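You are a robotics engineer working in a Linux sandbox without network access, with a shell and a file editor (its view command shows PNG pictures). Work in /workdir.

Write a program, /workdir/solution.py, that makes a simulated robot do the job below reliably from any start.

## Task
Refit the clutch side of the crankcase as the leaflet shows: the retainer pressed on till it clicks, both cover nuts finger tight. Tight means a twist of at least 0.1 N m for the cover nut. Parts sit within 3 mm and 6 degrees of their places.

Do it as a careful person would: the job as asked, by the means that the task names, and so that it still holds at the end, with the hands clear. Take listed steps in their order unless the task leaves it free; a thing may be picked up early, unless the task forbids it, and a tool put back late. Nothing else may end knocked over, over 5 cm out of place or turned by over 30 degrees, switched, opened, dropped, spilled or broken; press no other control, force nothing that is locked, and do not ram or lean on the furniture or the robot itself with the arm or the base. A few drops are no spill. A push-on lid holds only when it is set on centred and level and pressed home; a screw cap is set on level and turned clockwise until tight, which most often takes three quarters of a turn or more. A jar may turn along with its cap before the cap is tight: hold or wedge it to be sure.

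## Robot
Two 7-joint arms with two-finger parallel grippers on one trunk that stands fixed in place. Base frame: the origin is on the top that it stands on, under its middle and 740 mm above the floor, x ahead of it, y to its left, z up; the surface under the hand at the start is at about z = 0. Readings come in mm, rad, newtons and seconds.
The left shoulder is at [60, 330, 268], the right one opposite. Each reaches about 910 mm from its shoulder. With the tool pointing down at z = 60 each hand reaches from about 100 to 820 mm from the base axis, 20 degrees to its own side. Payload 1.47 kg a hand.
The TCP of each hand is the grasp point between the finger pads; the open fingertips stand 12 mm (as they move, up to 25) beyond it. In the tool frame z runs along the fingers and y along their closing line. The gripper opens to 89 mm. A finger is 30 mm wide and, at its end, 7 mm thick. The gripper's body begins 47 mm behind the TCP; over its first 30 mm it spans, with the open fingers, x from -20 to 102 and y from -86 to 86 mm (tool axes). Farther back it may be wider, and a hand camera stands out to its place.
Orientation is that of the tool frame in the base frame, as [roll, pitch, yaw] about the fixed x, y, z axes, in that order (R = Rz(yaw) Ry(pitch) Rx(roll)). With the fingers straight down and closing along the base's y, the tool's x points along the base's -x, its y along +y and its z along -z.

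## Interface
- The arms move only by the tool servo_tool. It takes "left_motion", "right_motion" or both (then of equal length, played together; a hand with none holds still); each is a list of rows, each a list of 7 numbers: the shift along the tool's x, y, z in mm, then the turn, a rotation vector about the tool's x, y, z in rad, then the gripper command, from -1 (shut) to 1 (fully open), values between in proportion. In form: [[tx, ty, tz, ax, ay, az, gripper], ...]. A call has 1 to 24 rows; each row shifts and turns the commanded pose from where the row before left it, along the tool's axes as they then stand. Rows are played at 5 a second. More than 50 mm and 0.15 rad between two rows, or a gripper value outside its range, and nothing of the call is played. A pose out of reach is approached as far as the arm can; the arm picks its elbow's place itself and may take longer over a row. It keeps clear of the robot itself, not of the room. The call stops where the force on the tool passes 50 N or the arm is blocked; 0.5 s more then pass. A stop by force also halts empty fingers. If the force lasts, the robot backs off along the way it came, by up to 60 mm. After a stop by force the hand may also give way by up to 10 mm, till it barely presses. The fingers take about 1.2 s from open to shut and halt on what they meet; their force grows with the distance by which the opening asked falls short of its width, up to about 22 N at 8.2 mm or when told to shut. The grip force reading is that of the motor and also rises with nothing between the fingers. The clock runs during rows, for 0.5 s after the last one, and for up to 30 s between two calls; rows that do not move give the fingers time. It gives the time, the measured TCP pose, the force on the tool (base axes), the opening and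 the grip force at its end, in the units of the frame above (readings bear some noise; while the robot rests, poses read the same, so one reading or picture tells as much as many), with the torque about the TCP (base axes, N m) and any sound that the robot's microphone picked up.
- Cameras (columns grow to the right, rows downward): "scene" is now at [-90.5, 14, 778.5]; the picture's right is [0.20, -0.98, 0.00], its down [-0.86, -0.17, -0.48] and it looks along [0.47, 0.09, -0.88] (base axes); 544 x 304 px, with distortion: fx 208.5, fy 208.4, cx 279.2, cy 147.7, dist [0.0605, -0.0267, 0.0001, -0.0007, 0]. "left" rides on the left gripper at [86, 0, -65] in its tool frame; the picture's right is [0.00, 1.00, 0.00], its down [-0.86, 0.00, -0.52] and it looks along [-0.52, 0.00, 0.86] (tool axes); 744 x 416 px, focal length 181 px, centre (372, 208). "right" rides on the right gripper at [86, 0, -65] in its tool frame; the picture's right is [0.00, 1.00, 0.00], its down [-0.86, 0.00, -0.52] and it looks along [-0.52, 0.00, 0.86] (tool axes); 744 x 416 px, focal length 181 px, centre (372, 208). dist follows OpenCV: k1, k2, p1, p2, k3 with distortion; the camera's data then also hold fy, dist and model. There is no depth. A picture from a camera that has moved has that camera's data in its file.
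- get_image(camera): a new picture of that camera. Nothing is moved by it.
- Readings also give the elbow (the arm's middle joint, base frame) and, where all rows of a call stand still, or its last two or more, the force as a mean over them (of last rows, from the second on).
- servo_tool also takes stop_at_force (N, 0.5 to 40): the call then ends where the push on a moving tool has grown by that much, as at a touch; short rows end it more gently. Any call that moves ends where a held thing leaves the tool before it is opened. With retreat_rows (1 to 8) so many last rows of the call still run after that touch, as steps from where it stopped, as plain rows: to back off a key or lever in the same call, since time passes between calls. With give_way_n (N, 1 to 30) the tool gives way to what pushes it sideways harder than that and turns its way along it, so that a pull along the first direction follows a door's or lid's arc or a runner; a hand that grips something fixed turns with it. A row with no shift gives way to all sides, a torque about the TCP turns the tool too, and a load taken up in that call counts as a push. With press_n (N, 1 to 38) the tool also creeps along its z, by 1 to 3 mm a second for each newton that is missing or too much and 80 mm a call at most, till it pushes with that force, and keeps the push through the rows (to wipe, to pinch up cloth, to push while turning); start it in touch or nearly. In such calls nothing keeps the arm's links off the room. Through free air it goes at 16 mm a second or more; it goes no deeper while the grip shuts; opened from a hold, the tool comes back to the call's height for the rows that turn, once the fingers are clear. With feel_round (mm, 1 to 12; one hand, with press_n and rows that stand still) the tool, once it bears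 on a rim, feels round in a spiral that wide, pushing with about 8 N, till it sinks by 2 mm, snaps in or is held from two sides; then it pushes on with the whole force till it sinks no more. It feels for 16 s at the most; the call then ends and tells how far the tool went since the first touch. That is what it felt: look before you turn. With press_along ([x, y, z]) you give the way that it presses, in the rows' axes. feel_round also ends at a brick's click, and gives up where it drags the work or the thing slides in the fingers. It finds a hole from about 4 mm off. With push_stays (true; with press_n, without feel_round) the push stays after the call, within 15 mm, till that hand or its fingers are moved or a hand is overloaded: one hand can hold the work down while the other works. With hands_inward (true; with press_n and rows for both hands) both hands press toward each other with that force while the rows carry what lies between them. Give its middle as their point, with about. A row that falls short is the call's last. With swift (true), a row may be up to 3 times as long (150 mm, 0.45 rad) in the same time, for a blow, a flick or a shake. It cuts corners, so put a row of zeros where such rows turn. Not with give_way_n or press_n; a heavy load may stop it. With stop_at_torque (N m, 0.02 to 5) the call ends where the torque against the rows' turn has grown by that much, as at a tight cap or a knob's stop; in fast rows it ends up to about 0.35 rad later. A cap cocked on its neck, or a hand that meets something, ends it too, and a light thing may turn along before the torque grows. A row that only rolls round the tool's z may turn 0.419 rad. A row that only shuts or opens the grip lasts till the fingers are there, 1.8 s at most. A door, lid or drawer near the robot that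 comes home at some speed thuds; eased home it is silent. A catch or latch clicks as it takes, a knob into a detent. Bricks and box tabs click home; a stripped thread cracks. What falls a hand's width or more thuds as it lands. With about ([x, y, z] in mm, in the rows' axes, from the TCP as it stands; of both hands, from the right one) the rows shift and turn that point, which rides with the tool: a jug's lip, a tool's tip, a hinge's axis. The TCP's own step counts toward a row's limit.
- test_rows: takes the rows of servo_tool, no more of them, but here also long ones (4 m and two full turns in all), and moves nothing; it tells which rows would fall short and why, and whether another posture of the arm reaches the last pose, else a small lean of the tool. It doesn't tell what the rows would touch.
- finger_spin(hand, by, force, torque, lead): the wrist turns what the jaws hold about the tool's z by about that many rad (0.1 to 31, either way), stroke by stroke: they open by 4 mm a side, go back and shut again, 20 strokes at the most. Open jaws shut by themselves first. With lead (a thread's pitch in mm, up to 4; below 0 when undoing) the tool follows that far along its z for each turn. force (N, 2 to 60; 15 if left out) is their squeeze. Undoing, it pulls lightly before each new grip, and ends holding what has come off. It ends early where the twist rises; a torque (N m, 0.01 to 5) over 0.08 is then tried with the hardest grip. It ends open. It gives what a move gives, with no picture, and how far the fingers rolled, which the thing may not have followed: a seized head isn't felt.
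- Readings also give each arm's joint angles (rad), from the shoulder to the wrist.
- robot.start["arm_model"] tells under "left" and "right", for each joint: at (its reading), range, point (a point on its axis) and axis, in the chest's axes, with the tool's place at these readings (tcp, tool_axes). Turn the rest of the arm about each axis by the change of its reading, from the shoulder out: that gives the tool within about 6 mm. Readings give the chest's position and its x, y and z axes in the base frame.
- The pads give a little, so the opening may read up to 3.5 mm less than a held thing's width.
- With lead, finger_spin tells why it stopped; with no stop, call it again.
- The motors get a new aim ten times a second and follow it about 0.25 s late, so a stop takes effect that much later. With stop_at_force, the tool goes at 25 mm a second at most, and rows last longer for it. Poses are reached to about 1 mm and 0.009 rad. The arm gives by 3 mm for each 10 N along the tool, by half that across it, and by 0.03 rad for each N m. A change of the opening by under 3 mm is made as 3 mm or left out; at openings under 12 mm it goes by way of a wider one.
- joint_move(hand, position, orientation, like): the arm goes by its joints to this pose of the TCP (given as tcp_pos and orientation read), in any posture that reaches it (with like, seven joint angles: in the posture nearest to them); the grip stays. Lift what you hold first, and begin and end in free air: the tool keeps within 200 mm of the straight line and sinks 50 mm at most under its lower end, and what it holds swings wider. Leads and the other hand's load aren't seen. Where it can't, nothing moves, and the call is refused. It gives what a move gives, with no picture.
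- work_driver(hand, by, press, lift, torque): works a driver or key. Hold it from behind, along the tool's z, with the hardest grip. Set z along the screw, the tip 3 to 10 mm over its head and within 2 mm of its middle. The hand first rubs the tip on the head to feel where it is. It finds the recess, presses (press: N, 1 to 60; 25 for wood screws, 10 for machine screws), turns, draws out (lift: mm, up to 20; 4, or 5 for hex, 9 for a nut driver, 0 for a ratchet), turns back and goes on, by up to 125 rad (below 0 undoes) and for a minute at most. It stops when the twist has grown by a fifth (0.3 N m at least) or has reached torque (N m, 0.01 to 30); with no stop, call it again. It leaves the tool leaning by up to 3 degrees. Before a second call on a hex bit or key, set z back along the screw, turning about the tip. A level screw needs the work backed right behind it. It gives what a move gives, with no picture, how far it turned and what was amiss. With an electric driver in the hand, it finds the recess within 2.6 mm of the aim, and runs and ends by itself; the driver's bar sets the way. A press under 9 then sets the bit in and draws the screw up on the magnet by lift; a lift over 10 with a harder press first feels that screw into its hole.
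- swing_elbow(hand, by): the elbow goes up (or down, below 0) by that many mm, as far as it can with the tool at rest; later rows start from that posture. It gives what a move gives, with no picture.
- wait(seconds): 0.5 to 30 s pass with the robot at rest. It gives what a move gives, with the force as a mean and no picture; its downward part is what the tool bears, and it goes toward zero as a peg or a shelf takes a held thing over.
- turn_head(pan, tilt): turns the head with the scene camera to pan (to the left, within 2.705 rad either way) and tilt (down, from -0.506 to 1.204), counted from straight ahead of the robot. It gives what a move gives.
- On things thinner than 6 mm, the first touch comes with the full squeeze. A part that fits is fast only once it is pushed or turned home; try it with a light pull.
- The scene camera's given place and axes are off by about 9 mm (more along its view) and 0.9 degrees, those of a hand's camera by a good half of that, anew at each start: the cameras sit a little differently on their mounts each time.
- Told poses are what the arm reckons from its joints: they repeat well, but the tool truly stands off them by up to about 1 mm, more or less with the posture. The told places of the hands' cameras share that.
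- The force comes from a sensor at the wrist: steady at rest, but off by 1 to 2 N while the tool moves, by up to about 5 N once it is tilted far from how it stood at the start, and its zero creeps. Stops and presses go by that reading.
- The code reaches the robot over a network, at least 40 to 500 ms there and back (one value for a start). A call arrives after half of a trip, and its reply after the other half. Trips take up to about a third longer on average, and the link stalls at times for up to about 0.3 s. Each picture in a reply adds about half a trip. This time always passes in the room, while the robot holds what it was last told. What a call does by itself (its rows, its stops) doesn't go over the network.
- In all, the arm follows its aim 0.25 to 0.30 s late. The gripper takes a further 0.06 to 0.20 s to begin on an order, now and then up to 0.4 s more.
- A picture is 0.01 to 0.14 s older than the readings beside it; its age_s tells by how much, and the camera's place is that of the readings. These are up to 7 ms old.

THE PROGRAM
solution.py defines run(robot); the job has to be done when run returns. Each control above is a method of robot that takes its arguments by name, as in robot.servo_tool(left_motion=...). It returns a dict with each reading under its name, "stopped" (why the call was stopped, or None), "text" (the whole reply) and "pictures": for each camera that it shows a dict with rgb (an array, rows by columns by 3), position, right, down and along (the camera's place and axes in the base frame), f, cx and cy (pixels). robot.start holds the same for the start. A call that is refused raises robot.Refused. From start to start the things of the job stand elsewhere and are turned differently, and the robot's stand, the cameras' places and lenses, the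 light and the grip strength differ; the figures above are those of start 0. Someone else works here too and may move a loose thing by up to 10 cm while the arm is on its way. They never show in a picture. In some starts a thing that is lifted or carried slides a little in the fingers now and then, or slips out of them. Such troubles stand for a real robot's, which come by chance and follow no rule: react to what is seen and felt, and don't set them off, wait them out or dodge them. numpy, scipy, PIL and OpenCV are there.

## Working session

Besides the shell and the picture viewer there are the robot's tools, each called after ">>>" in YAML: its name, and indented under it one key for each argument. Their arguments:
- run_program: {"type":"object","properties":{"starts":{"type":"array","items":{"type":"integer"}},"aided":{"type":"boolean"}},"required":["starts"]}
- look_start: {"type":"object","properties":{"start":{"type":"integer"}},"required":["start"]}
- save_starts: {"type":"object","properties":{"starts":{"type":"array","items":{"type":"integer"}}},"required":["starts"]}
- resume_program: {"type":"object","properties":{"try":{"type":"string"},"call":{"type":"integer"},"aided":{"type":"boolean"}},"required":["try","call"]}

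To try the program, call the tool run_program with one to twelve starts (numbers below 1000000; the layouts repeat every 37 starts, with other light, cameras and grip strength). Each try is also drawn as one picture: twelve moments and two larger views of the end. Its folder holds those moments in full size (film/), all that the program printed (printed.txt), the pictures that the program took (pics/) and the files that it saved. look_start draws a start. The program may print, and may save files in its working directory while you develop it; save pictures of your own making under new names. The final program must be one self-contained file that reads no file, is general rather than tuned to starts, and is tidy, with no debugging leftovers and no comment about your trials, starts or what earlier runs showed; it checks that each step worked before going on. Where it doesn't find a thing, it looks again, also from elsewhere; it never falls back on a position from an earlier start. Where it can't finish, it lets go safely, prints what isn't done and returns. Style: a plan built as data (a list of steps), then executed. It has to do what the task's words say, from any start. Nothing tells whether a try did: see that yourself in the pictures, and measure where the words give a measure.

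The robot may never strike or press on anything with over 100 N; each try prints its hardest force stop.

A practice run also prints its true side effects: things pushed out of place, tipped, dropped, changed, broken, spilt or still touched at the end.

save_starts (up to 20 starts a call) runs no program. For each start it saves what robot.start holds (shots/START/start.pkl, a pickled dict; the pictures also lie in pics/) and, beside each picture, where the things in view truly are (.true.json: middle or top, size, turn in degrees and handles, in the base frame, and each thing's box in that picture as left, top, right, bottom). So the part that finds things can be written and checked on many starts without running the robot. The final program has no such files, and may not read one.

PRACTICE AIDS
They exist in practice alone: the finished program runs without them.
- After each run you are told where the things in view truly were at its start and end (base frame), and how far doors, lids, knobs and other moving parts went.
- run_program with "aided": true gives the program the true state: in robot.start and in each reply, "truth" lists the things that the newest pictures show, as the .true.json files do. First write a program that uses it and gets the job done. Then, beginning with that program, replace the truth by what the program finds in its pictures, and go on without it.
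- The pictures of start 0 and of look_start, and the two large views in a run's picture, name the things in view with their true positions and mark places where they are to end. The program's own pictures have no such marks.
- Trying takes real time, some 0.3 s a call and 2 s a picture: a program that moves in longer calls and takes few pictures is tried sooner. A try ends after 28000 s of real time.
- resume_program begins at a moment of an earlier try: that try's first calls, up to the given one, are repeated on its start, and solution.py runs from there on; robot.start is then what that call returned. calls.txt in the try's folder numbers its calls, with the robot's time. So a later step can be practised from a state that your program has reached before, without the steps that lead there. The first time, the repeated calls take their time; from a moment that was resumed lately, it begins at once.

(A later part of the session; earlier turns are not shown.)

View /workdir/tmp/m1.png

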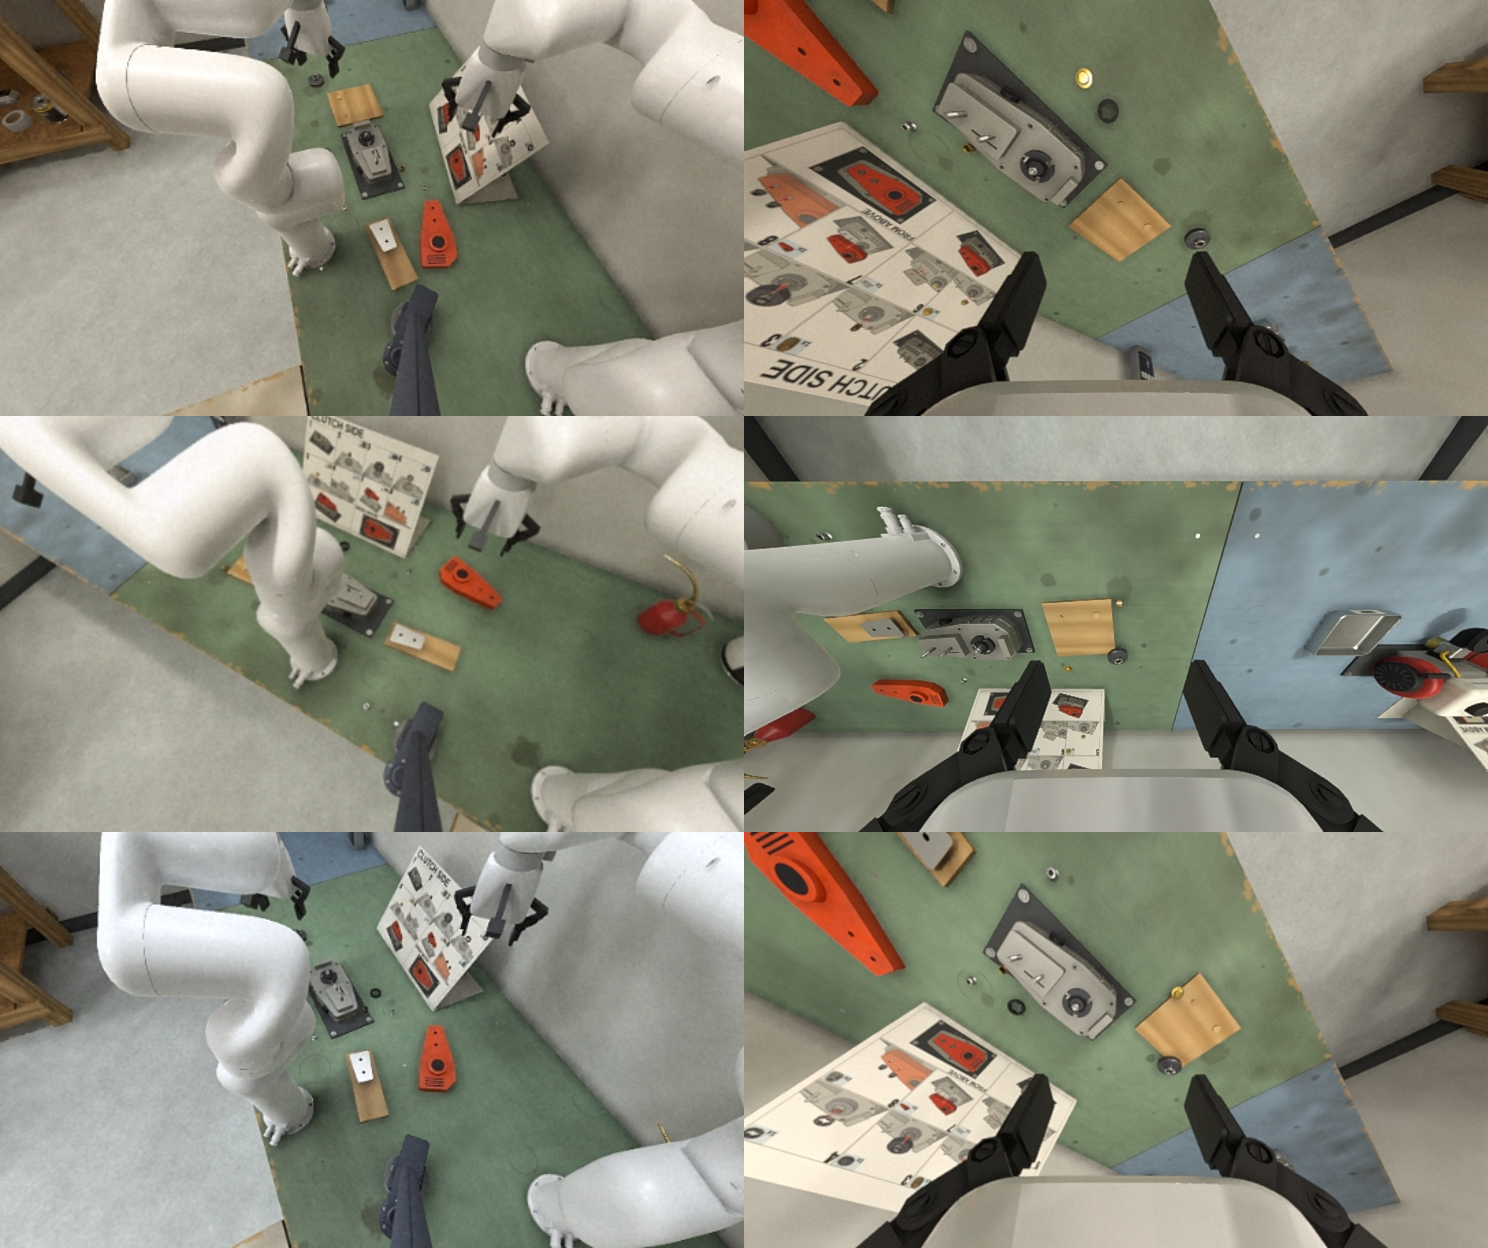

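View /workdir/tmp/m2.png

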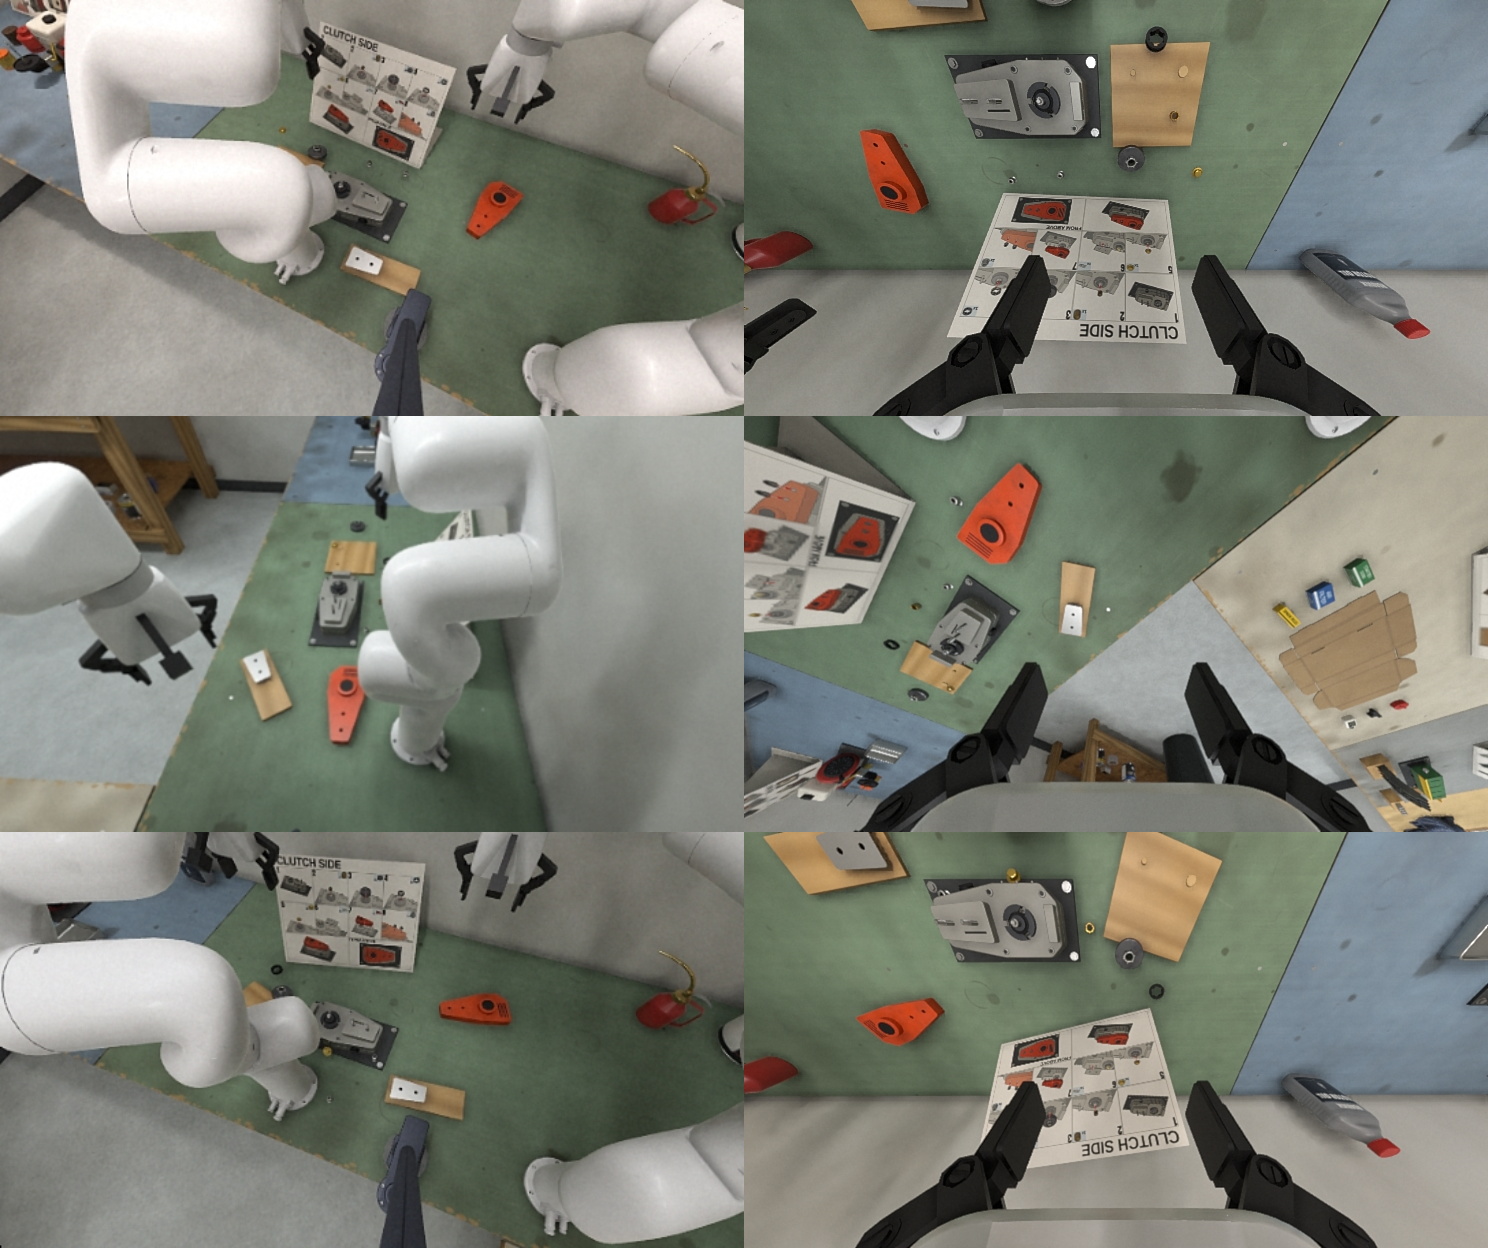

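```bash
cd /workdir; python3 -c "
import pickle,numpy as np
from scipy.spatial.transform import Rotation as Ro
for s in range(0,37,3):
    d=pickle.load(open(f'shots/{s}/start.pkl','rb'))
    for h in ['left','right']:
        R=Ro.from_euler('xyz',d[h+'_orientation']).as_matrix();p=np.array(d[h+'_tcp_pos'])
        c=d['pictures'][h]
        print(s,h,(R.T@(c['position']-p)).round(1),(R.T@c['along']).round(3),(R.T@c['right']).round(3),c['f'],c['cx'],c['cy'],[k for k in c if k not in('rgb','position','right','down','along','f','cx','cy')])
    c=d['pictures']['scene'];print(c['position'],c['f'],c['dist'])
"
cat > solution.py <<'EOF'
import numpy as np, os, sys
from scipy.spatial.transform import Rotation as Ro

def pose(r,h):
    return np.array(r[h+'_tcp_pos'],float), Ro.from_euler('xyz',r[h+'_orientation']).as_matrix()

def rows_to(p,R,p1,R1,g,step=45,astep=0.14):
    rv=Ro.from_matrix(R.T@R1).as_rotvec()
    n=int(max(1,np.ceil(np.linalg.norm(p1-p)/step),np.ceil(np.linalg.norm(rv)/astep)))
    rows=[]
    for i in range(n):
        Ri=R@Ro.from_rotvec(rv*i/n).as_matrix()
        rows.append([*map(float,Ri.T@(p1-p)/n),*map(float,rv/n),g])
    return rows

def down(yaw):
    return Ro.from_euler('xyz',[np.pi,0,yaw]).as_matrix()

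def run(robot):
    print(os.getcwd(), os.listdir('.'), sys.path, [a for a in dir(robot) if not a.startswith('_')])
    r=robot.start
    print(r.get('truth'))
    def go(h,p1,R1,g=1):
        nonlocal r
        p,R=pose(r,h)
        rows=rows_to(p,R,np.array(p1,float),R1,g)
        while rows:
            r=robot.servo_tool(**{h+'_motion':rows[:24]}); rows=rows[24:]
        print(h,np.round(p1,1),r[h+'_tcp_pos'],r[h+'_orientation'],r['stopped'],list(r['pictures']),r['time'])
    go('right',[300,-250,380],down(np.pi))
    print(r['text'])
    # leaflet
    c=np.array([688,139,133.]); n=np.array([-.707*.89,.707*.89,.45]); u=np.array([.707,.707,0]); v=np.cross(n,u); v*=np.sign(v[2])
    def campose(cp,along,dn):
        along=along/np.linalg.norm(along); dn=dn-along*(dn@along); dn/=np.linalg.norm(dn); rt=np.cross(dn,along)
        C=np.array([rt,dn,along]).T
        Ct=np.array([[0,1,0],[-.856,0,-.517],[-.517,0,.856]]).T
        R=C@Ct.T
        return cp-R@np.array([86,0,-65]),R
    go('left',[380,400,350],down(np.pi))
    go('left',[450,350,300],down(np.pi*0.75))
    robot.get_image(camera='left')
    c=c+np.array([-.707,.707,0])*30
    for du,dv,d in [(0,0,260),(-140,60,150),(-45,60,150),(45,60,150),(140,60,150),(140,-20,150),(45,-20,150),(-45,-20,150),(-140,-20,150)]:
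        al=-n+np.array([0,0,-.3])
        p,R=campose(c+u*du+v*dv+n*d+np.array([0,0,.3*d]),al,np.array([0,0,1.]))
        go('left',p,R)
        x=robot.get_image(camera='left')
    print(x.keys())
EOF
```

```text
0 left [ 86.9   0.4 -64.7] [-0.515  0.     0.857] [-0.001  1.    -0.001] 181.1 372.0 208.0 ['age_s']
0 right [ 86.2  -0.1 -64.9] [-0.516 -0.001  0.857] [-0.001  1.     0.001] 181.1 372.0 208.0 ['age_s']
[-90.5  14.  778.5] 208.5 [ 0.0605 -0.0267  0.0001 -0.0007  0.    ]
3 left [ 85.3   0.4 -64.8] [-0.516 -0.     0.856] [0.001 1.    0.001] 181.1 372.0 208.0 ['age_s']
3 right [ 86.5   0.5 -64.8] [-0.516  0.     0.856] [0.001 1.    0.   ] 181.1 372.0 208.0 ['age_s']
[-99.9  33.4 776.7] 220.8 [ 0.0605 -0.0267  0.0001 -0.0007  0.    ]
6 left [ 86.4  -0.6 -64.9] [-0.517 -0.001  0.856] [-0.001  1.     0.   ] 181.1 372.0 208.0 ['age_s']
6 right [ 85.8  -0.  -65. ] [-0.518 -0.001  0.855] [-0.002  1.     0.   ] 181.1 372.0 208.0 ['age_s']
[-93.4  44.5 788. ] 232.0 [ 0.0605 -0.0267  0.0001 -0.0007  0.    ]
9 left [ 86.1  -0.7 -64.5] [-0.516  0.001  0.857] [ 0.001  1.    -0.   ] 181.1 372.0 208.0 ['age_s']
9 right [ 85.7   0.2 -65. ] [-0.516 -0.     0.857] [0.001 1.    0.001] 181.1 372.0 208.0 ['age_s']
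[-86.1  20.6 784.2] 214.9 [ 0.0605 -0.0267  0.0001 -0.0007  0.    ]
12 left [ 86.9   0.  -64.8] [-0.517  0.     0.856] [ 0.  1. -0.] 181.1 372.0 208.0 ['age_s']
12 right [ 88.   -0.2 -63.8] [-0.517  0.001  0.856] [-0.001  1.    -0.001] 181.1 372.0 208.0 ['age_s']
[-88.5  36.1 788. ] 199.1 [ 0.0605 -0.0267  0.0001 -0.0007  0.    ]
15 left [ 83.9   0.3 -59.6] [-0.518  0.     0.856] [0.001 1.    0.001] 181.1 372.0 208.0 ['age_s']
15 right [ 86.9  -0.7 -64.7] [-0.518  0.     0.856] [0.001 1.    0.   ] 181.1 372.0 208.0 ['age_s']
[-91.4  13.  777.6] 230.4 [ 0.0605 -0.0267  0.0001 -0.0007  0.    ]
18 left [ 86.2  -0.8 -65. ] [-0.517  0.001  0.856] [ 0.001  1.    -0.   ] 181.1 372.0 208.0 ['age_s']
18 right [ 85.7  -0.2 -64.6] [-0.517  0.     0.856] [0.001 1.    0.   ] 181.1 372.0 208.0 ['age_s']
[-78.9  24.1 793.5] 238.3 [ 0.0605 -0.0267  0.0001 -0.0007  0.    ]
21 left [ 86.2   0.7 -64.9] [-0.518  0.001  0.855] [ 0.001  1.    -0.001] 181.1 372.0 208.0 ['age_s']
21 right [ 87.    0.4 -64.8] [-0.517  0.002  0.856] [ 0.001  1.    -0.001] 181.1 372.0 208.0 ['age_s']
[-100.5   54.8  788.8] 204.9 [ 0.0605 -0.0267  0.0001 -0.0007  0.    ]
24 left [ 86.5   0.7 -64.5] [-0.518  0.001  0.855] [ 0.     1.    -0.001] 181.1 372.0 208.0 ['age_s']
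24 right [ 87.1  -0.  -64.7] [-0.519  0.001  0.855] [-0.     1.    -0.001] 181.1 372.0 208.0 ['age_s']
[-86.4  29.5 786.9] 224.6 [ 0.0605 -0.0267  0.0001 -0.0007  0.    ]
27 left [ 85.8  -0.7 -64.9] [-0.516 -0.001  0.857] [0.    1.    0.002] 181.1 372.0 208.0 ['age_s']
27 right [ 85.8   0.3 -64.7] [-0.517  0.     0.856] [0.001 1.    0.   ] 181.1 372.0 208.0 ['age_s']
[-91.3  33.4 783.9] 255.1 [ 0.0605 -0.0267  0.0001 -0.0007  0.    ]
30 left [ 86.2  -0.7 -65. ] [-0.516  0.001  0.856] [ 0.     1.    -0.001] 181.1 372.0 208.0 ['age_s']
30 right [ 85.8  -0.1 -64.8] [-0.517  0.002  0.856] [ 0.     1.    -0.002] 181.1 372.0 208.0 ['age_s']
[-97.9  49.2 786.9] 207.9 [ 0.0605 -0.0267  0.0001 -0.0007  0.    ]
33 left [ 86.7  -1.1 -64.9] [-0.518 -0.001  0.855] [-0.001  1.     0.   ] 181.1 372.0 208.0 ['age_s']
33 right [ 85.6  -0.6 -65.1] [-0.518 -0.     0.855] [-0.001  1.    -0.   ] 181.1 372.0 208.0 ['age_s']
[-87.4  31.4 786.9] 204.5 [ 0.0605 -0.0267  0.0001 -0.0007  0.    ]
36 left [ 87.   -0.6 -65.1] [-0.517 -0.003  0.856] [-0.001  1.     0.002] 181.1 372.0 208.0 ['age_s']
36 right [ 85.8  -0.5 -64.8] [-0.518 -0.002  0.855] [-0.002  1.     0.001] 181.1 372.0 208.0 ['age_s']
[-94.1  16.6 776. ] 201.8 [ 0.0605 -0.0267  0.0001 -0.0007  0.    ]
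```

>>> run_program:
  starts: [0]
  aided: true

```text
start 0: the program ran to its end; ended at 24 s after 22 calls; force stops 0; side effects: none; picture: runs/004_start0/film.png
truly, at the start (base frame, mm): needle bearing middle [210.0, 331.0, 7.0], turned -91.0 degrees; clutch drum middle [252.0, 455.0, 13.0], turned -125.0 degrees; rim sprocket middle [525.0, 255.0, 4.0], turned 107.0 degrees; steel side plate middle [180.0, 151.0, 23.0], turned -148.0 degrees; sprocket cover middle [302.0, 41.0, 18.0], turned -155.0 degrees; push-on retainer middle [610.0, 531.0, 15.0], turned 158.0 degrees; cover nut middle [279.0, 397.0, 6.0], turned -136.0 degrees; cover nut middle [132.0, -93.0, 6.0], turned 39.0 degrees; clutch leaflet middle [688.0, 139.0, 133.0], turned -135.0 degrees
truly, at the end (base frame, mm): needle bearing middle [210.0, 331.0, 7.0], turned -91.0 degrees; clutch drum middle [252.0, 455.0, 13.0], turned -125.0 degrees; rim sprocket middle [525.0, 255.0, 4.0], turned 107.0 degrees; steel side plate middle [180.0, 151.0, 23.0], turned -148.0 degrees; sprocket cover middle [302.0, 41.0, 18.0], turned -155.0 degrees; push-on retainer middle [610.0, 531.0, 15.0], turned 158.0 degrees; cover nut middle [279.0, 397.0, 6.0], turned -136.0 degrees; cover nut middle [132.0, -93.0, 6.0], turned 39.0 degrees; clutch leaflet middle [688.0, 139.0, 133.0], turned -135.0 degrees; square parts board middle [576.0, 444.0, 8.0], turned -150.0 degrees; narrow parts board middle [142.0, 128.0, 11.0], turned -148.0 degrees
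', 'centre': [302.0, 41.0, 18.0], 'size': [198.0, 98.0, 35.0], 'yaw': -155.0, 'tilt': 0, 'foot_top_z': [0.0, 35.0]}, {'name': 'push-on retainer', 'centre': [610.0, 531.0, 15.0], 'size': [25.0, 22.0, 10.0], 'yaw': 158.0, 'tilt': 0, 'foot_top_z': [10.0, 20.0]}, {'name': 'cover nut', 'centre': [279.0, 397.0, 6.0], 'size': [17.0, 15.0, 12.0], 'yaw': -136.0, 'tilt': 0, 'foot_top_z': [0.0, 12.0]}, {'name': 'cover nut', 'centre': [132.0, -93.0, 6.0], 'size': [17.0, 15.0, 12.0], 'yaw': 39.0, 'tilt': 0, 'foot_top_z': [0.0, 12.0]}, {'name': 'clutch leaflet', 'centre': [688.0, 139.0, 133.0], 'size': [420.0, 193.0, 265.0], 'yaw': -135.0, 'tilt': 0, 'foot_top_z': [0.0, 265.0]}]
right [ 300 -250  380] [301.0, -249.2, 380.1] [3.141, 0.0, 3.141] None [] 2.9
time: 2.9
left_tcp_pos: [186.9, 710.2, 363.7]
left_orientation: [3.138, 0.002, 3.14]
left_wrist_force: [-0.1, -0.1, -0.2]
left_torque: [0.01, -0.01, 0.0]
left_gripper_width: 88.7
left_finger_force: 0.0
left_joint angles: [-1.11, -0.26, -0.117, 1.922, -0.03, 1.477, 1.92]
left_elbow: [42.9, 310.0, 564.9]
right_tcp_pos: [301.0, -249.2, 380.1]
right_orientation: [3.141, 0.0, 3.141]
right_wrist_force: [0.1, 0.0, 0.5]
right_torque: [-0.01, 0.01, 0.0]
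right_gripper_width: 88.7
right_finger_force: 0.0
right_joint angles: [0.578, -0.744, -0.148, 2.217, -0.101, 1.663, -2.683]
right_elbow: [-70.1, -424.1, 519.1]
right joints allow a turn about the tool's z of: [6.283, -1.92]
chest position: [-0.1, -0.1, 268.0]
chest axes: [[1.0, 0.0, 0.0], [0.0, 1.0, 0.0], [0.0, 0.0, 1.0]]
head pan, tilt: [0.199, 1.075]
left [380 400 350] [379.9, 399.7, 349.8] [3.14, 0.002, 3.14] None [] 5.5
left [450 350 300] [450.6, 350.1, 299.7] [-3.14, 0.0, 2.358] None [] 7.5
left [575.5 251.5 294.1] [575.2, 251.6, 295.0] [-3.134, 0.325, 2.358] None [] 9.4
left [564.9  64.2 265. ] [565.3, 63.4, 264.0] [3.137, 0.328, 2.356] None [] 11.6
left [632.  131.3 265. ] [631.9, 132.0, 264.9] [3.138, 0.33, 2.355] None [] 13.2
left [695.7 195.  265. ] [695.3, 194.2, 265.2] [-3.136, 0.325, 2.354] None [] 14.7
left [762.8 262.1 265. ] [763.0, 262.1, 265.2] [-3.14, 0.326, 2.356] None [] 16.3
left [737.4 287.6 193.8] [737.4, 288.7, 194.0] [3.135, 0.328, 2.358] None [] 18.6
left [670.2 220.4 193.8] [670.3, 220.3, 194.2] [3.135, 0.328, 2.358] None [] 20.2
left [606.6 156.8 193.8] [606.6, 158.2, 193.7] [-3.135, 0.33, 2.356] None [] 21.7
left [539.4  89.6 193.8] [539.8, 88.6, 194.6] [-3.138, 0.323, 2.355] None [] 23.4
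dict_keys(['stopped', 'text', 'taken', 'truth', 'pictures'])
```

```bash
cd /workdir; ls -R runs/004_start0; head -c 1200 runs/004_start0/printed.txt; echo; cat runs/004_start0/calls.txt | cut -c1-200
```

```text
runs/004_start0:
calls.txt
film
film.png
pics
printed.txt
solution.py

runs/004_start0/film:
00_0s.png
01_0s.png
02_6s.png
03_6s.png
04_6s.png
05_12s.png
06_12s.png
07_19s.png
08_19s.png
09_19s.png
10_24s.png
11_24s.png

runs/004_start0/pics:
000_left.json
000_left.png
000_right.json
000_right.png
000_scene.json
000_scene.png
005_left.json
005_left.png
007_left.json
007_left.png
010_left.json
010_left.png
012_left.json
012_left.png
014_left.json
014_left.png
016_left.json
016_left.png
019_left.json
019_left.png
021_left.json
021_left.png
023_left.json
023_left.png
025_left.json
025_left.png
[{'name': 'needle bearing', 'centre': [210.0, 331.0, 7.0], 'size': [16.0, 16.0, 14.0], 'yaw': -91.0, 'tilt': 0, 'foot_top_z': [0.0, 14.0]}, {'name': 'clutch drum', 'centre': [252.0, 455.0, 13.0], 'size': [60.0, 60.0, 25.0], 'yaw': -125.0, 'tilt': 0, 'foot_top_z': [0.0, 25.0]}, {'name': 'rim sprocket', 'centre': [525.0, 255.0, 4.0], 'size': [36.0, 36.0, 9.0], 'yaw': 107.0, 'tilt': 0, 'foot_top_z': [0.0, 9.0]}, {'name': 'steel side plate', 'centre': [180.0, 151.0, 23.0], 'size': [88.0, 56.0, 2.0], 'yaw': -148.0, 'tilt': 0, 'foot_top_z': [22.0, 24.0]}, {'name': 'sprocket cover', 'centre': [302.0, 41.0, 18.0], 'size': [198.0, 98.0, 35.0], 'yaw': -155.0, 'tilt': 0, 'foot_top_z': [0.0, 35.0]}, {'name': 'push-on r
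1 2.9 s servo_tool
2 5.5 s servo_tool
3 7.5 s servo_tool
4 7.7 s get_image
5 9.4 s servo_tool
6 9.6 s get_image
7 11.6 s servo_tool
8 11.8 s get_image
9 13.2 s servo_tool
10 13.4 s get_image
11 14.7 s servo_tool
12 14.9 s get_image
13 16.3 s servo_tool
14 16.5 s get_image
15 18.6 s servo_tool
16 18.8 s get_image
17 20.2 s servo_tool
18 20.4 s get_image
19 21.7 s servo_tool
20 21.9 s get_image
21 23.4 s servo_tool
22 23.6 s get_image
```

View /workdir/runs/004_start0/film.png

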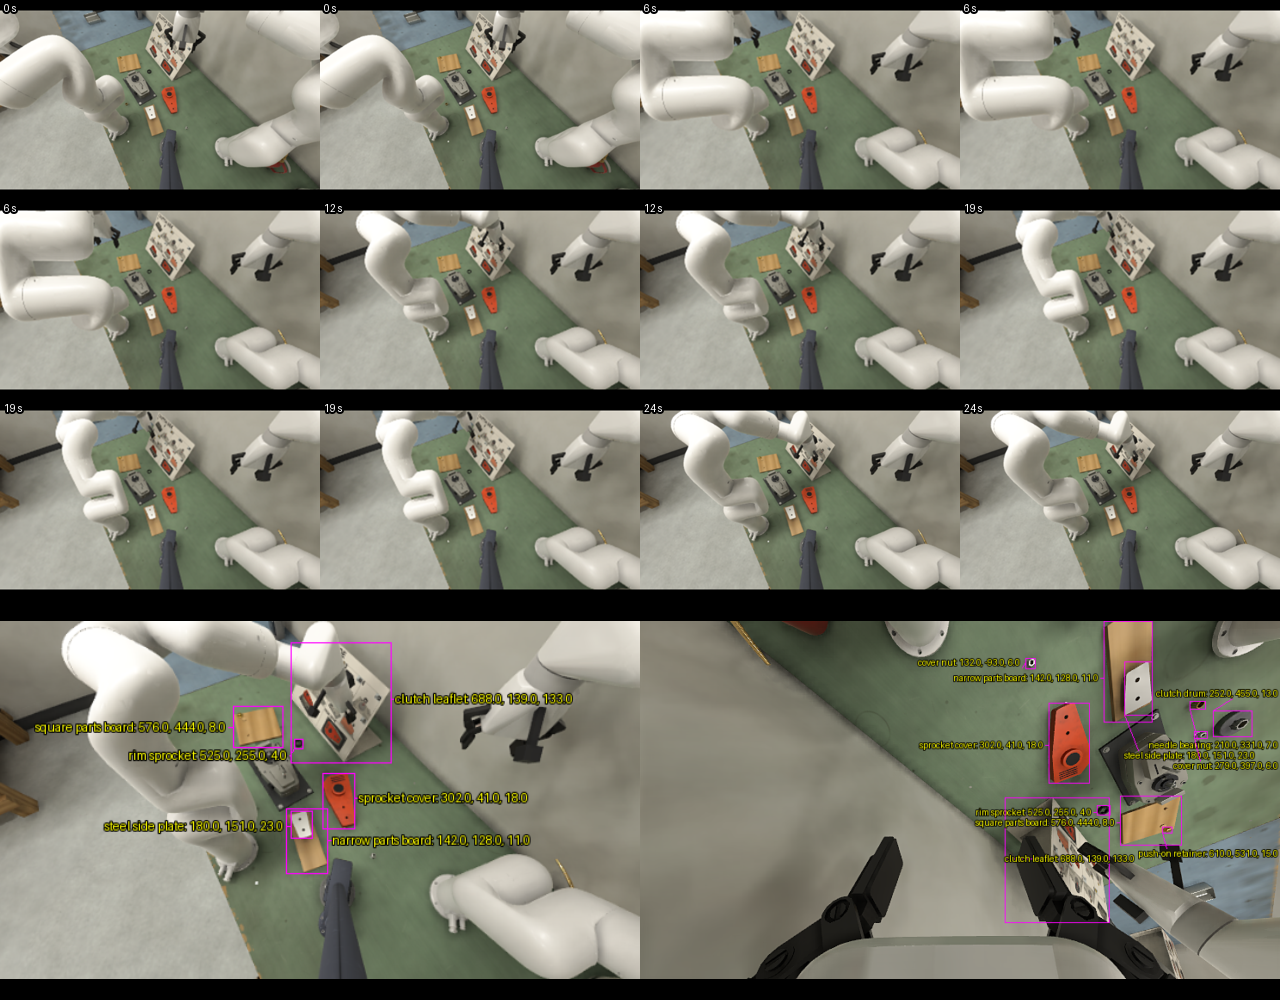

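```bash
cd /workdir; python3 -c "
import cv2,numpy as np
L=[cv2.imread(f'runs/004_start0/pics/{i:03d}_left.png')[::-1,::-1] for i in [7,10,12,14,16,19,21,23,25]]
cv2.imwrite('tmp/a.png',cv2.resize(L[0][60:400,130:620],None,fx=3,fy=3,interpolation=cv2.INTER_CUBIC))
cv2.imwrite('tmp/b.png',np.vstack([np.hstack(L[1:3]),np.hstack(L[3:5]),np.hstack(L[5:7]),np.hstack(L[7:9])]))
"
```

```text
(no output)
```

View /workdir/tmp/a.png

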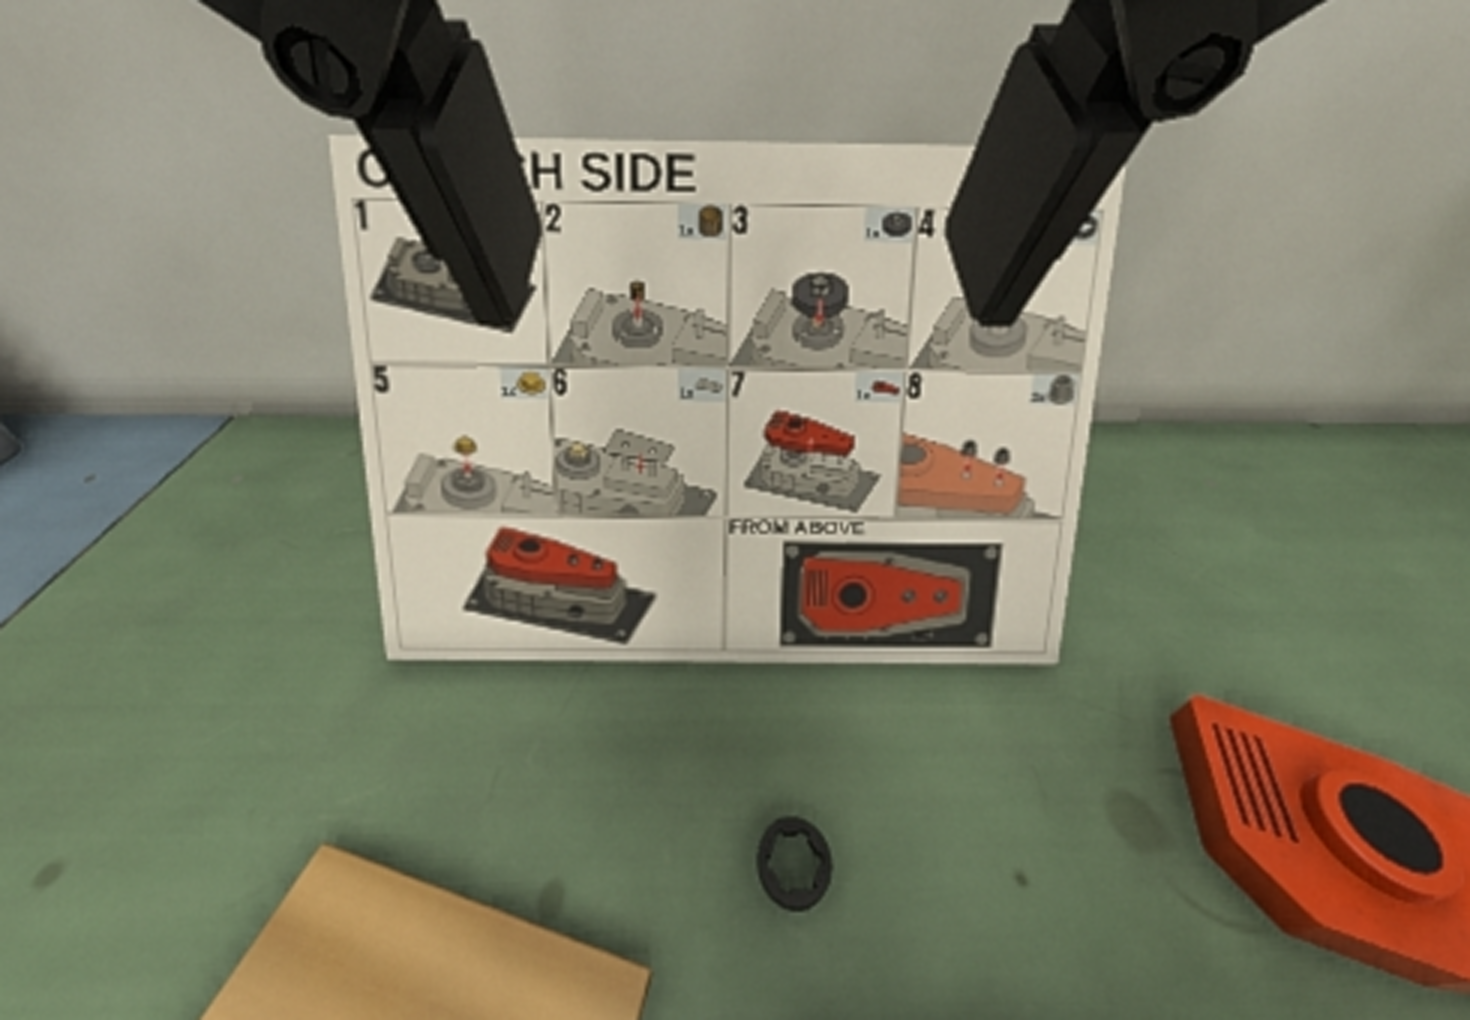

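View /workdir/tmp/b.png

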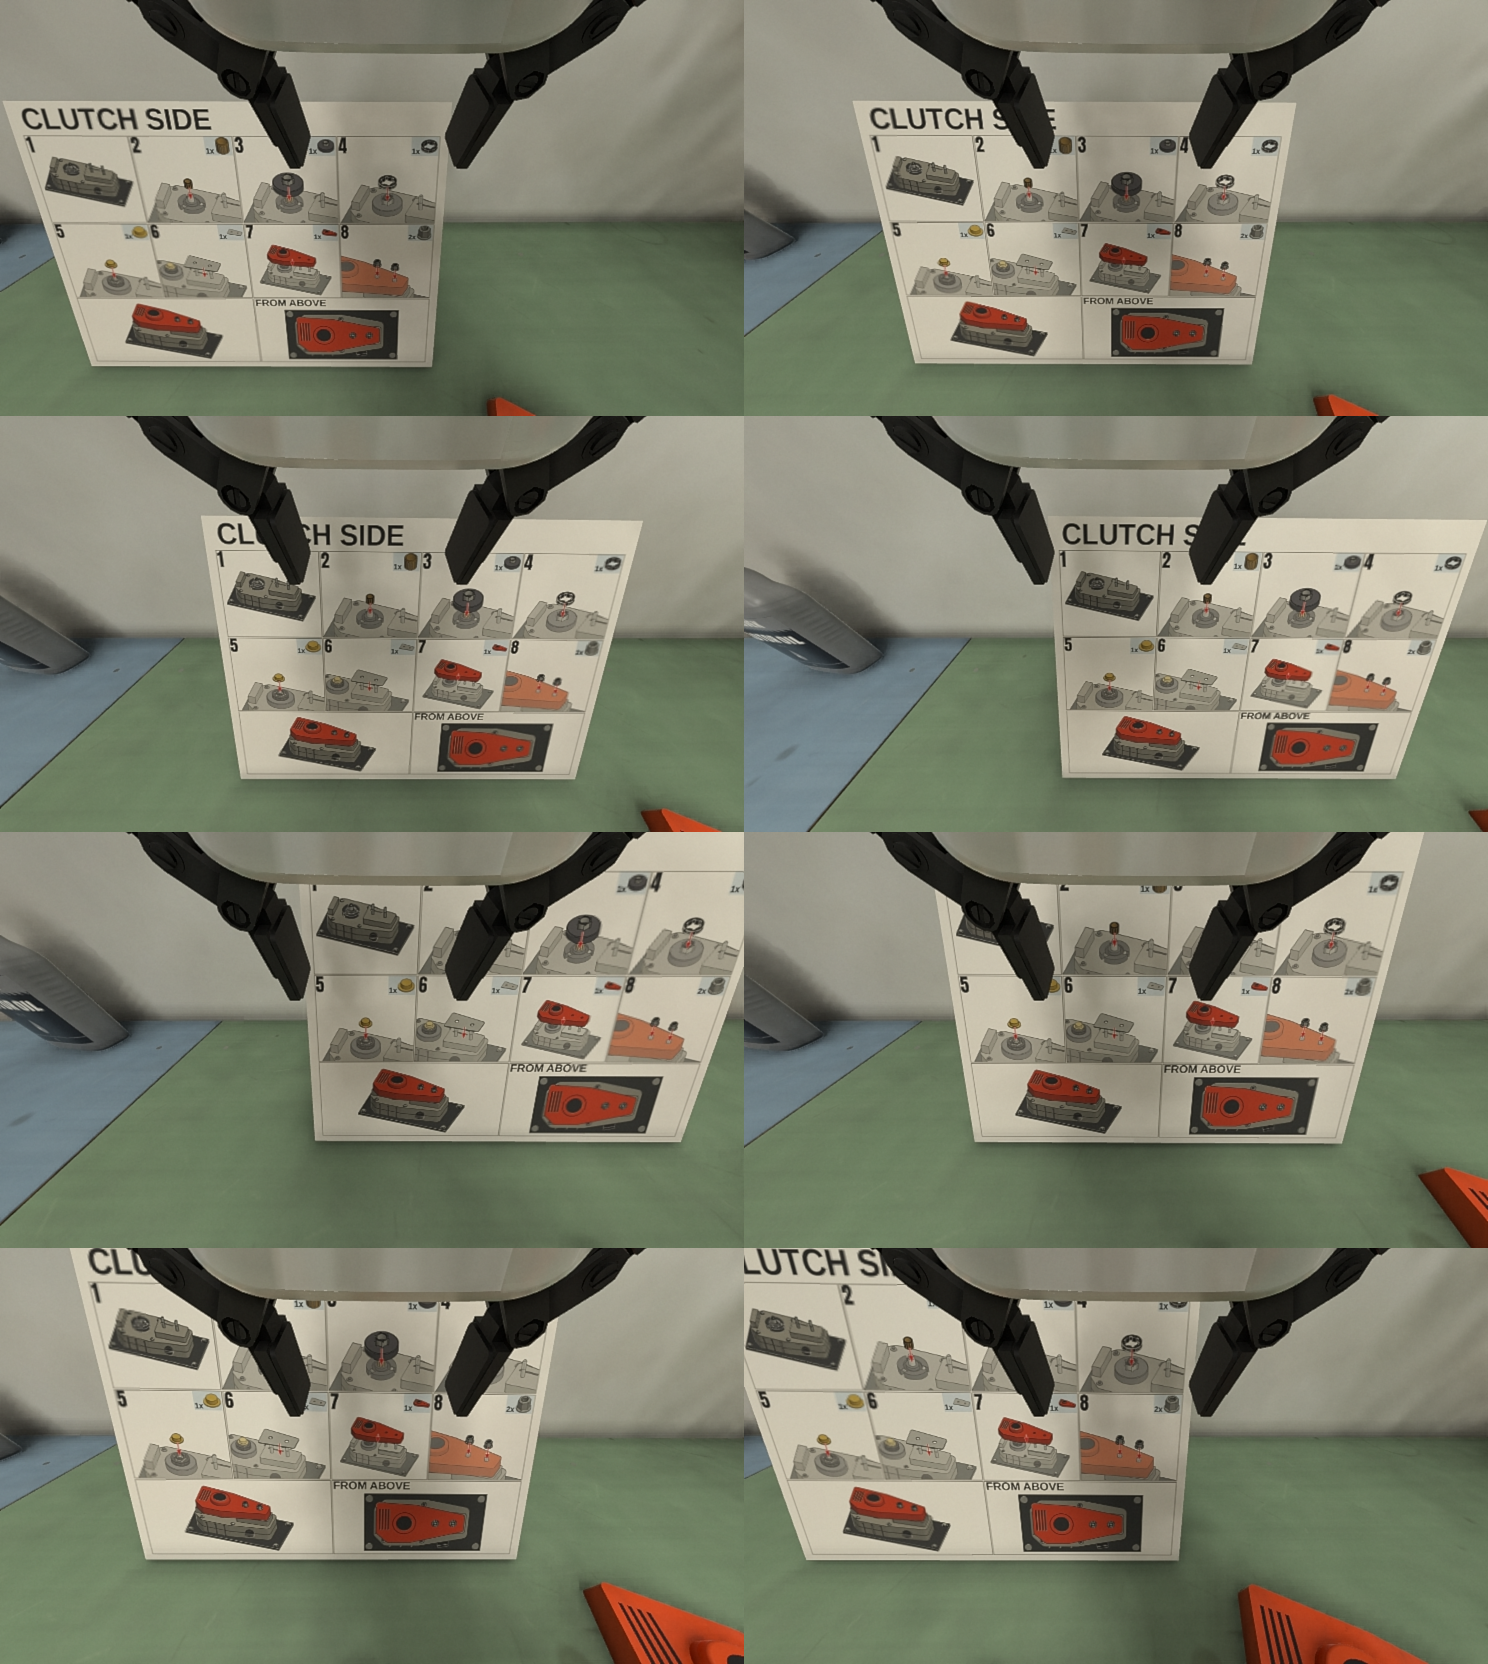

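```bash
cd /workdir; mkdir -p dev; cat > dev/base.py <<'EOF'
import numpy as np, os, sys, pickle
from scipy.spatial.transform import Rotation as Ro

def pose(r,h):
    return np.array(r[h+'_tcp_pos'],float), Ro.from_euler('xyz',r[h+'_orientation']).as_matrix()

def rows_to(p,R,p1,R1,g,step=45,astep=0.14):
    rv=Ro.from_matrix(R.T@R1).as_rotvec()
    n=int(max(1,np.ceil(np.linalg.norm(p1-p)/step),np.ceil(np.linalg.norm(rv)/astep)))
    rows=[]
    for i in range(n):
        Ri=R@Ro.from_rotvec(rv*i/n).as_matrix()
        rows.append([*map(float,Ri.T@(p1-p)/n),*map(float,rv/n),g])
    return rows

def down(yaw,tilt=0):
    # yaw = direction in which the camera looks
    return Ro.from_euler('xyz',[np.pi,0,yaw+np.pi]).as_matrix()@Ro.from_rotvec([0,tilt,0]).as_matrix()

class Bot:
    def __init__(s,robot):
        s.robot=robot; s.r=robot.start; s.shots=[]; s.g={'left':1,'right':1}
    def go(s,h,p1,R1,g=None,**kw):
        if g is None: g=s.g[h]
        s.g[h]=g
        p,R=pose(s.r,h)
        rows=rows_to(p,R,np.array(p1,float),R1,g,step=kw.pop('step',45))
        while rows:
            s.r=s.robot.servo_tool(**{h+'_motion':rows[:24]},**kw); rows=rows[24:]
            if s.r['stopped']: break
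        r=s.r
        print(h,np.round(p1,1),r[h+'_tcp_pos'],r[h+'_orientation'],r[h+'_wrist_force'],r[h+'_gripper_width'],r['stopped'],r['time'])
    def shot(s,h,tag=''):
        x=s.robot.get_image(camera=h)
        s.shots.append(dict(pic=x['pictures'][h],r={k:v for k,v in s.r.items() if k!='pictures'},tag=tag,hand=h,truth=x.get('truth'),text=x['text']))
        pickle.dump(s.shots,open('shots.pkl','wb'))
        return x
EOF
cat > solution.py <<'EOF'
import sys; sys.path.insert(0,'/workdir/dev')
from base import *
def run(robot):
    b=Bot(robot)
    b.go('right',[200,-300,380],down(0))
    b.go('left',[380,400,300],down(0))
    def view(c,yaw,back,h,tag,tilt=0):
        R=down(yaw,tilt); cam=np.array([c[0]-back*np.cos(yaw),c[1]-back*np.sin(yaw),h])
        b.go('left',cam-R@np.array([86,0,-65]),R); x=b.shot('left',tag)
        return x
    c=(395,305)
    x=view(c,0,0,330,'case'); print(x['text'],x['taken'])
    for yaw in [0,-.9,-1.8,.6,1.5,2.2]:
        view(c,yaw,40,215,'case')
    for yaw in [2.1,.55,-1.0]:
        view(c,yaw,170,150,'case side')
    b.go('left',[380,400,250],down(0))
    T={}
    for t in robot.start['truth']: T.setdefault(t['name'],t)
    for n in ['push-on retainer','rim sprocket','sprocket cover','steel side plate','clutch drum','cover nut','needle bearing']:
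        t=T[n]; top=t['foot_top_z'][1]
        yaw={'rim sprocket':-1.0,'sprocket cover':-1.0,'steel side plate':-1.0,'push-on retainer':0}.get(n,1.8)
        view(t['centre'],yaw,0,230,n)
        view(t['centre'],yaw,0,top+110,n)
        view(t['centre'],yaw,80,top+110,n)
        view(t['centre'],yaw,80,230,n)
EOF
```

```text
(no output)
```

>>> run_program:
  starts: [0]
  aided: true

```text
start 0: the program ran to its end; ended at 80 s after 79 calls; force stops 2, the hardest at 76 N; side effects: none; picture: runs/005_start0/film.png
truly, at the start (base frame, mm): needle bearing middle [210.0, 331.0, 7.0], turned -91.0 degrees; clutch drum middle [252.0, 455.0, 13.0], turned -125.0 degrees; rim sprocket middle [525.0, 255.0, 4.0], turned 107.0 degrees; steel side plate middle [180.0, 151.0, 23.0], turned -148.0 degrees; sprocket cover middle [302.0, 41.0, 18.0], turned -155.0 degrees; push-on retainer middle [610.0, 531.0, 15.0], turned 158.0 degrees; cover nut middle [279.0, 397.0, 6.0], turned -136.0 degrees; cover nut middle [132.0, -93.0, 6.0], turned 39.0 degrees; clutch leaflet middle [688.0, 139.0, 133.0], turned -135.0 degrees
truly, at the end (base frame, mm): needle bearing middle [210.0, 331.0, 7.0], turned -91.0 degrees; clutch drum middle [252.0, 455.0, 13.0], turned -125.0 degrees; rim sprocket middle [525.0, 255.0, 4.0], turned 107.0 degrees; steel side plate middle [180.0, 151.0, 23.0], turned -148.0 degrees; sprocket cover middle [302.0, 41.0, 18.0], turned -155.0 degrees; push-on retainer middle [610.0, 531.0, 15.0], turned 158.0 degrees; cover nut middle [279.0, 397.0, 6.0], turned -136.0 degrees; cover nut middle [132.0, -93.0, 6.0], turned 39.0 degrees; narrow parts board middle [142.0, 128.0, 11.0], turned -148.0 degrees; oil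 can middle [77.0, -529.0, 93.0], turned -160.0 degrees
[616.2, 532.4, 165.3] [3.14, 0.003, 3.136] [0.0, -0.2, 0.2] 88.7 None 40.3
left [571.5 182.6 165. ] [572.7, 182.2, 165.7] [3.138, -0.004, 2.147] [0.1, 0.1, -0.3] 88.7 None 43.0
left [571.5 182.6  54. ] [571.4, 181.4, 54.6] [-3.138, 0.002, 2.145] [0.0, -0.2, 0.4] 88.7 None 44.6
left [528.2 250.   54. ] [528.5, 249.9, 53.5] [3.142, 0.007, 2.136] [-0.1, 0.0, 0.0] 88.7 None 46.1
left [528.2 250.  165. ] [528.9, 250.8, 165.2] [-3.138, -0.005, 2.138] [-0.2, 0.1, 0.2] 88.7 None 47.8
left [348.5 -31.4 165. ] [349.7, -32.8, 164.8] [3.14, 0.0, 2.147] [-0.2, 0.1, -0.2] 88.7 None 51.0
left [348.5 -31.4  80. ] [348.6, -31.0, 79.9] [-3.138, 0.0, 2.147] [-0.1, 0.4, 0.3] 88.7 None 52.5
left [305.2  36.   80. ] [305.7, 35.9, 79.6] [-3.141, 0.007, 2.138] [-0.2, 0.1, -0.2] 88.7 None 54.0
left [305.2  36.  165. ] [304.8, 35.1, 165.5] [3.138, -0.003, 2.138] [-0.3, 0.0, -0.1] 88.7 None 55.5
left [226.5  78.6 165. ] [226.7, 78.8, 164.8] [3.14, 0.007, 2.146] [0.1, 0.6, -0.4] 88.7 None 57.0
left [226.5  78.6  69. ] [226.5, 79.0, 69.4] [-3.14, -0.01, 2.139] [-0.2, -0.6, 0.3] 88.7 None 58.8
left [183.2 146.   69. ] [183.4, 145.8, 68.3] [-3.14, 0.003, 2.14] [0.0, 0.2, -0.1] 88.7 None 61.4
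left [183.2 146.  165. ] [182.2, 146.0, 166.2] [-3.14, 0.003, 2.14] [-0.4, -0.5, 0.5] 88.7 None 63.1
left [232.5 538.8 165. ] [188.6, 192.9, 165.5] [-3.14, 0.003, 2.479] [-0.2, 0.0, 0.0] 88.7 None 64.8
left [232.5 538.8  70. ] [188.7, 192.5, 165.7] [-3.14, 0.002, 2.477] [-0.2, 0.1, 0.1] 88.7 None 66.1
left [250.6 460.8  70. ] [188.3, 193.6, 164.6] [-3.14, 0.002, 2.485] [0.1, -0.1, 0.2] 88.7 None 67.4
left [250.6 460.8 165. ] [188.3, 193.5, 164.7] [-3.14, 0.002, 2.485] [-0.1, -0.1, 0.2] 88.7 None 68.6
left [259.5 480.8 165. ] [188.3, 193.5, 164.7] [-3.14, 0.002, 2.485] [0.2, -0.2, 0.3] 88.7 None 69.9
left [259.5 480.8  57. ] [188.3, 193.5, 164.7] [-3.14, 0.002, 2.485] [0.0, -0.1, 0.1] 88.7 None 71.2
left [277.6 402.8  57. ] [195.8, 210.5, 156.3] [-3.141, -0.002, 2.684] [-0.1, -0.1, 0.2] 88.7 None 72.7
left [277.6 402.8 165. ] [195.6, 210.5, 156.2] [3.14, -0.002, 2.683] [0.0, -0.1, 0.3] 88.7 None 74.0
left [190.5 414.8 165. ] [195.6, 210.5, 156.2] [3.14, -0.002, 2.683] [-0.1, -0.4, 0.3] 88.7 None 75.3
left [190.5 414.8  59. ] [195.6, 210.5, 156.2] [3.14, -0.002, 2.683] [0.0, -0.2, 0.1] 88.7 None 76.6
left [208.6 336.8  59. ] [195.6, 210.5, 156.2] [3.14, -0.002, 2.683] [-0.1, -0.3, 0.3] 88.7 None 77.9
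left [208.6 336.8 165. ] [195.6, 210.5, 156.2] [3.14, -0.002, 2.683] [-0.1, -0.1, 0.2] 88.7 None 79.2
```

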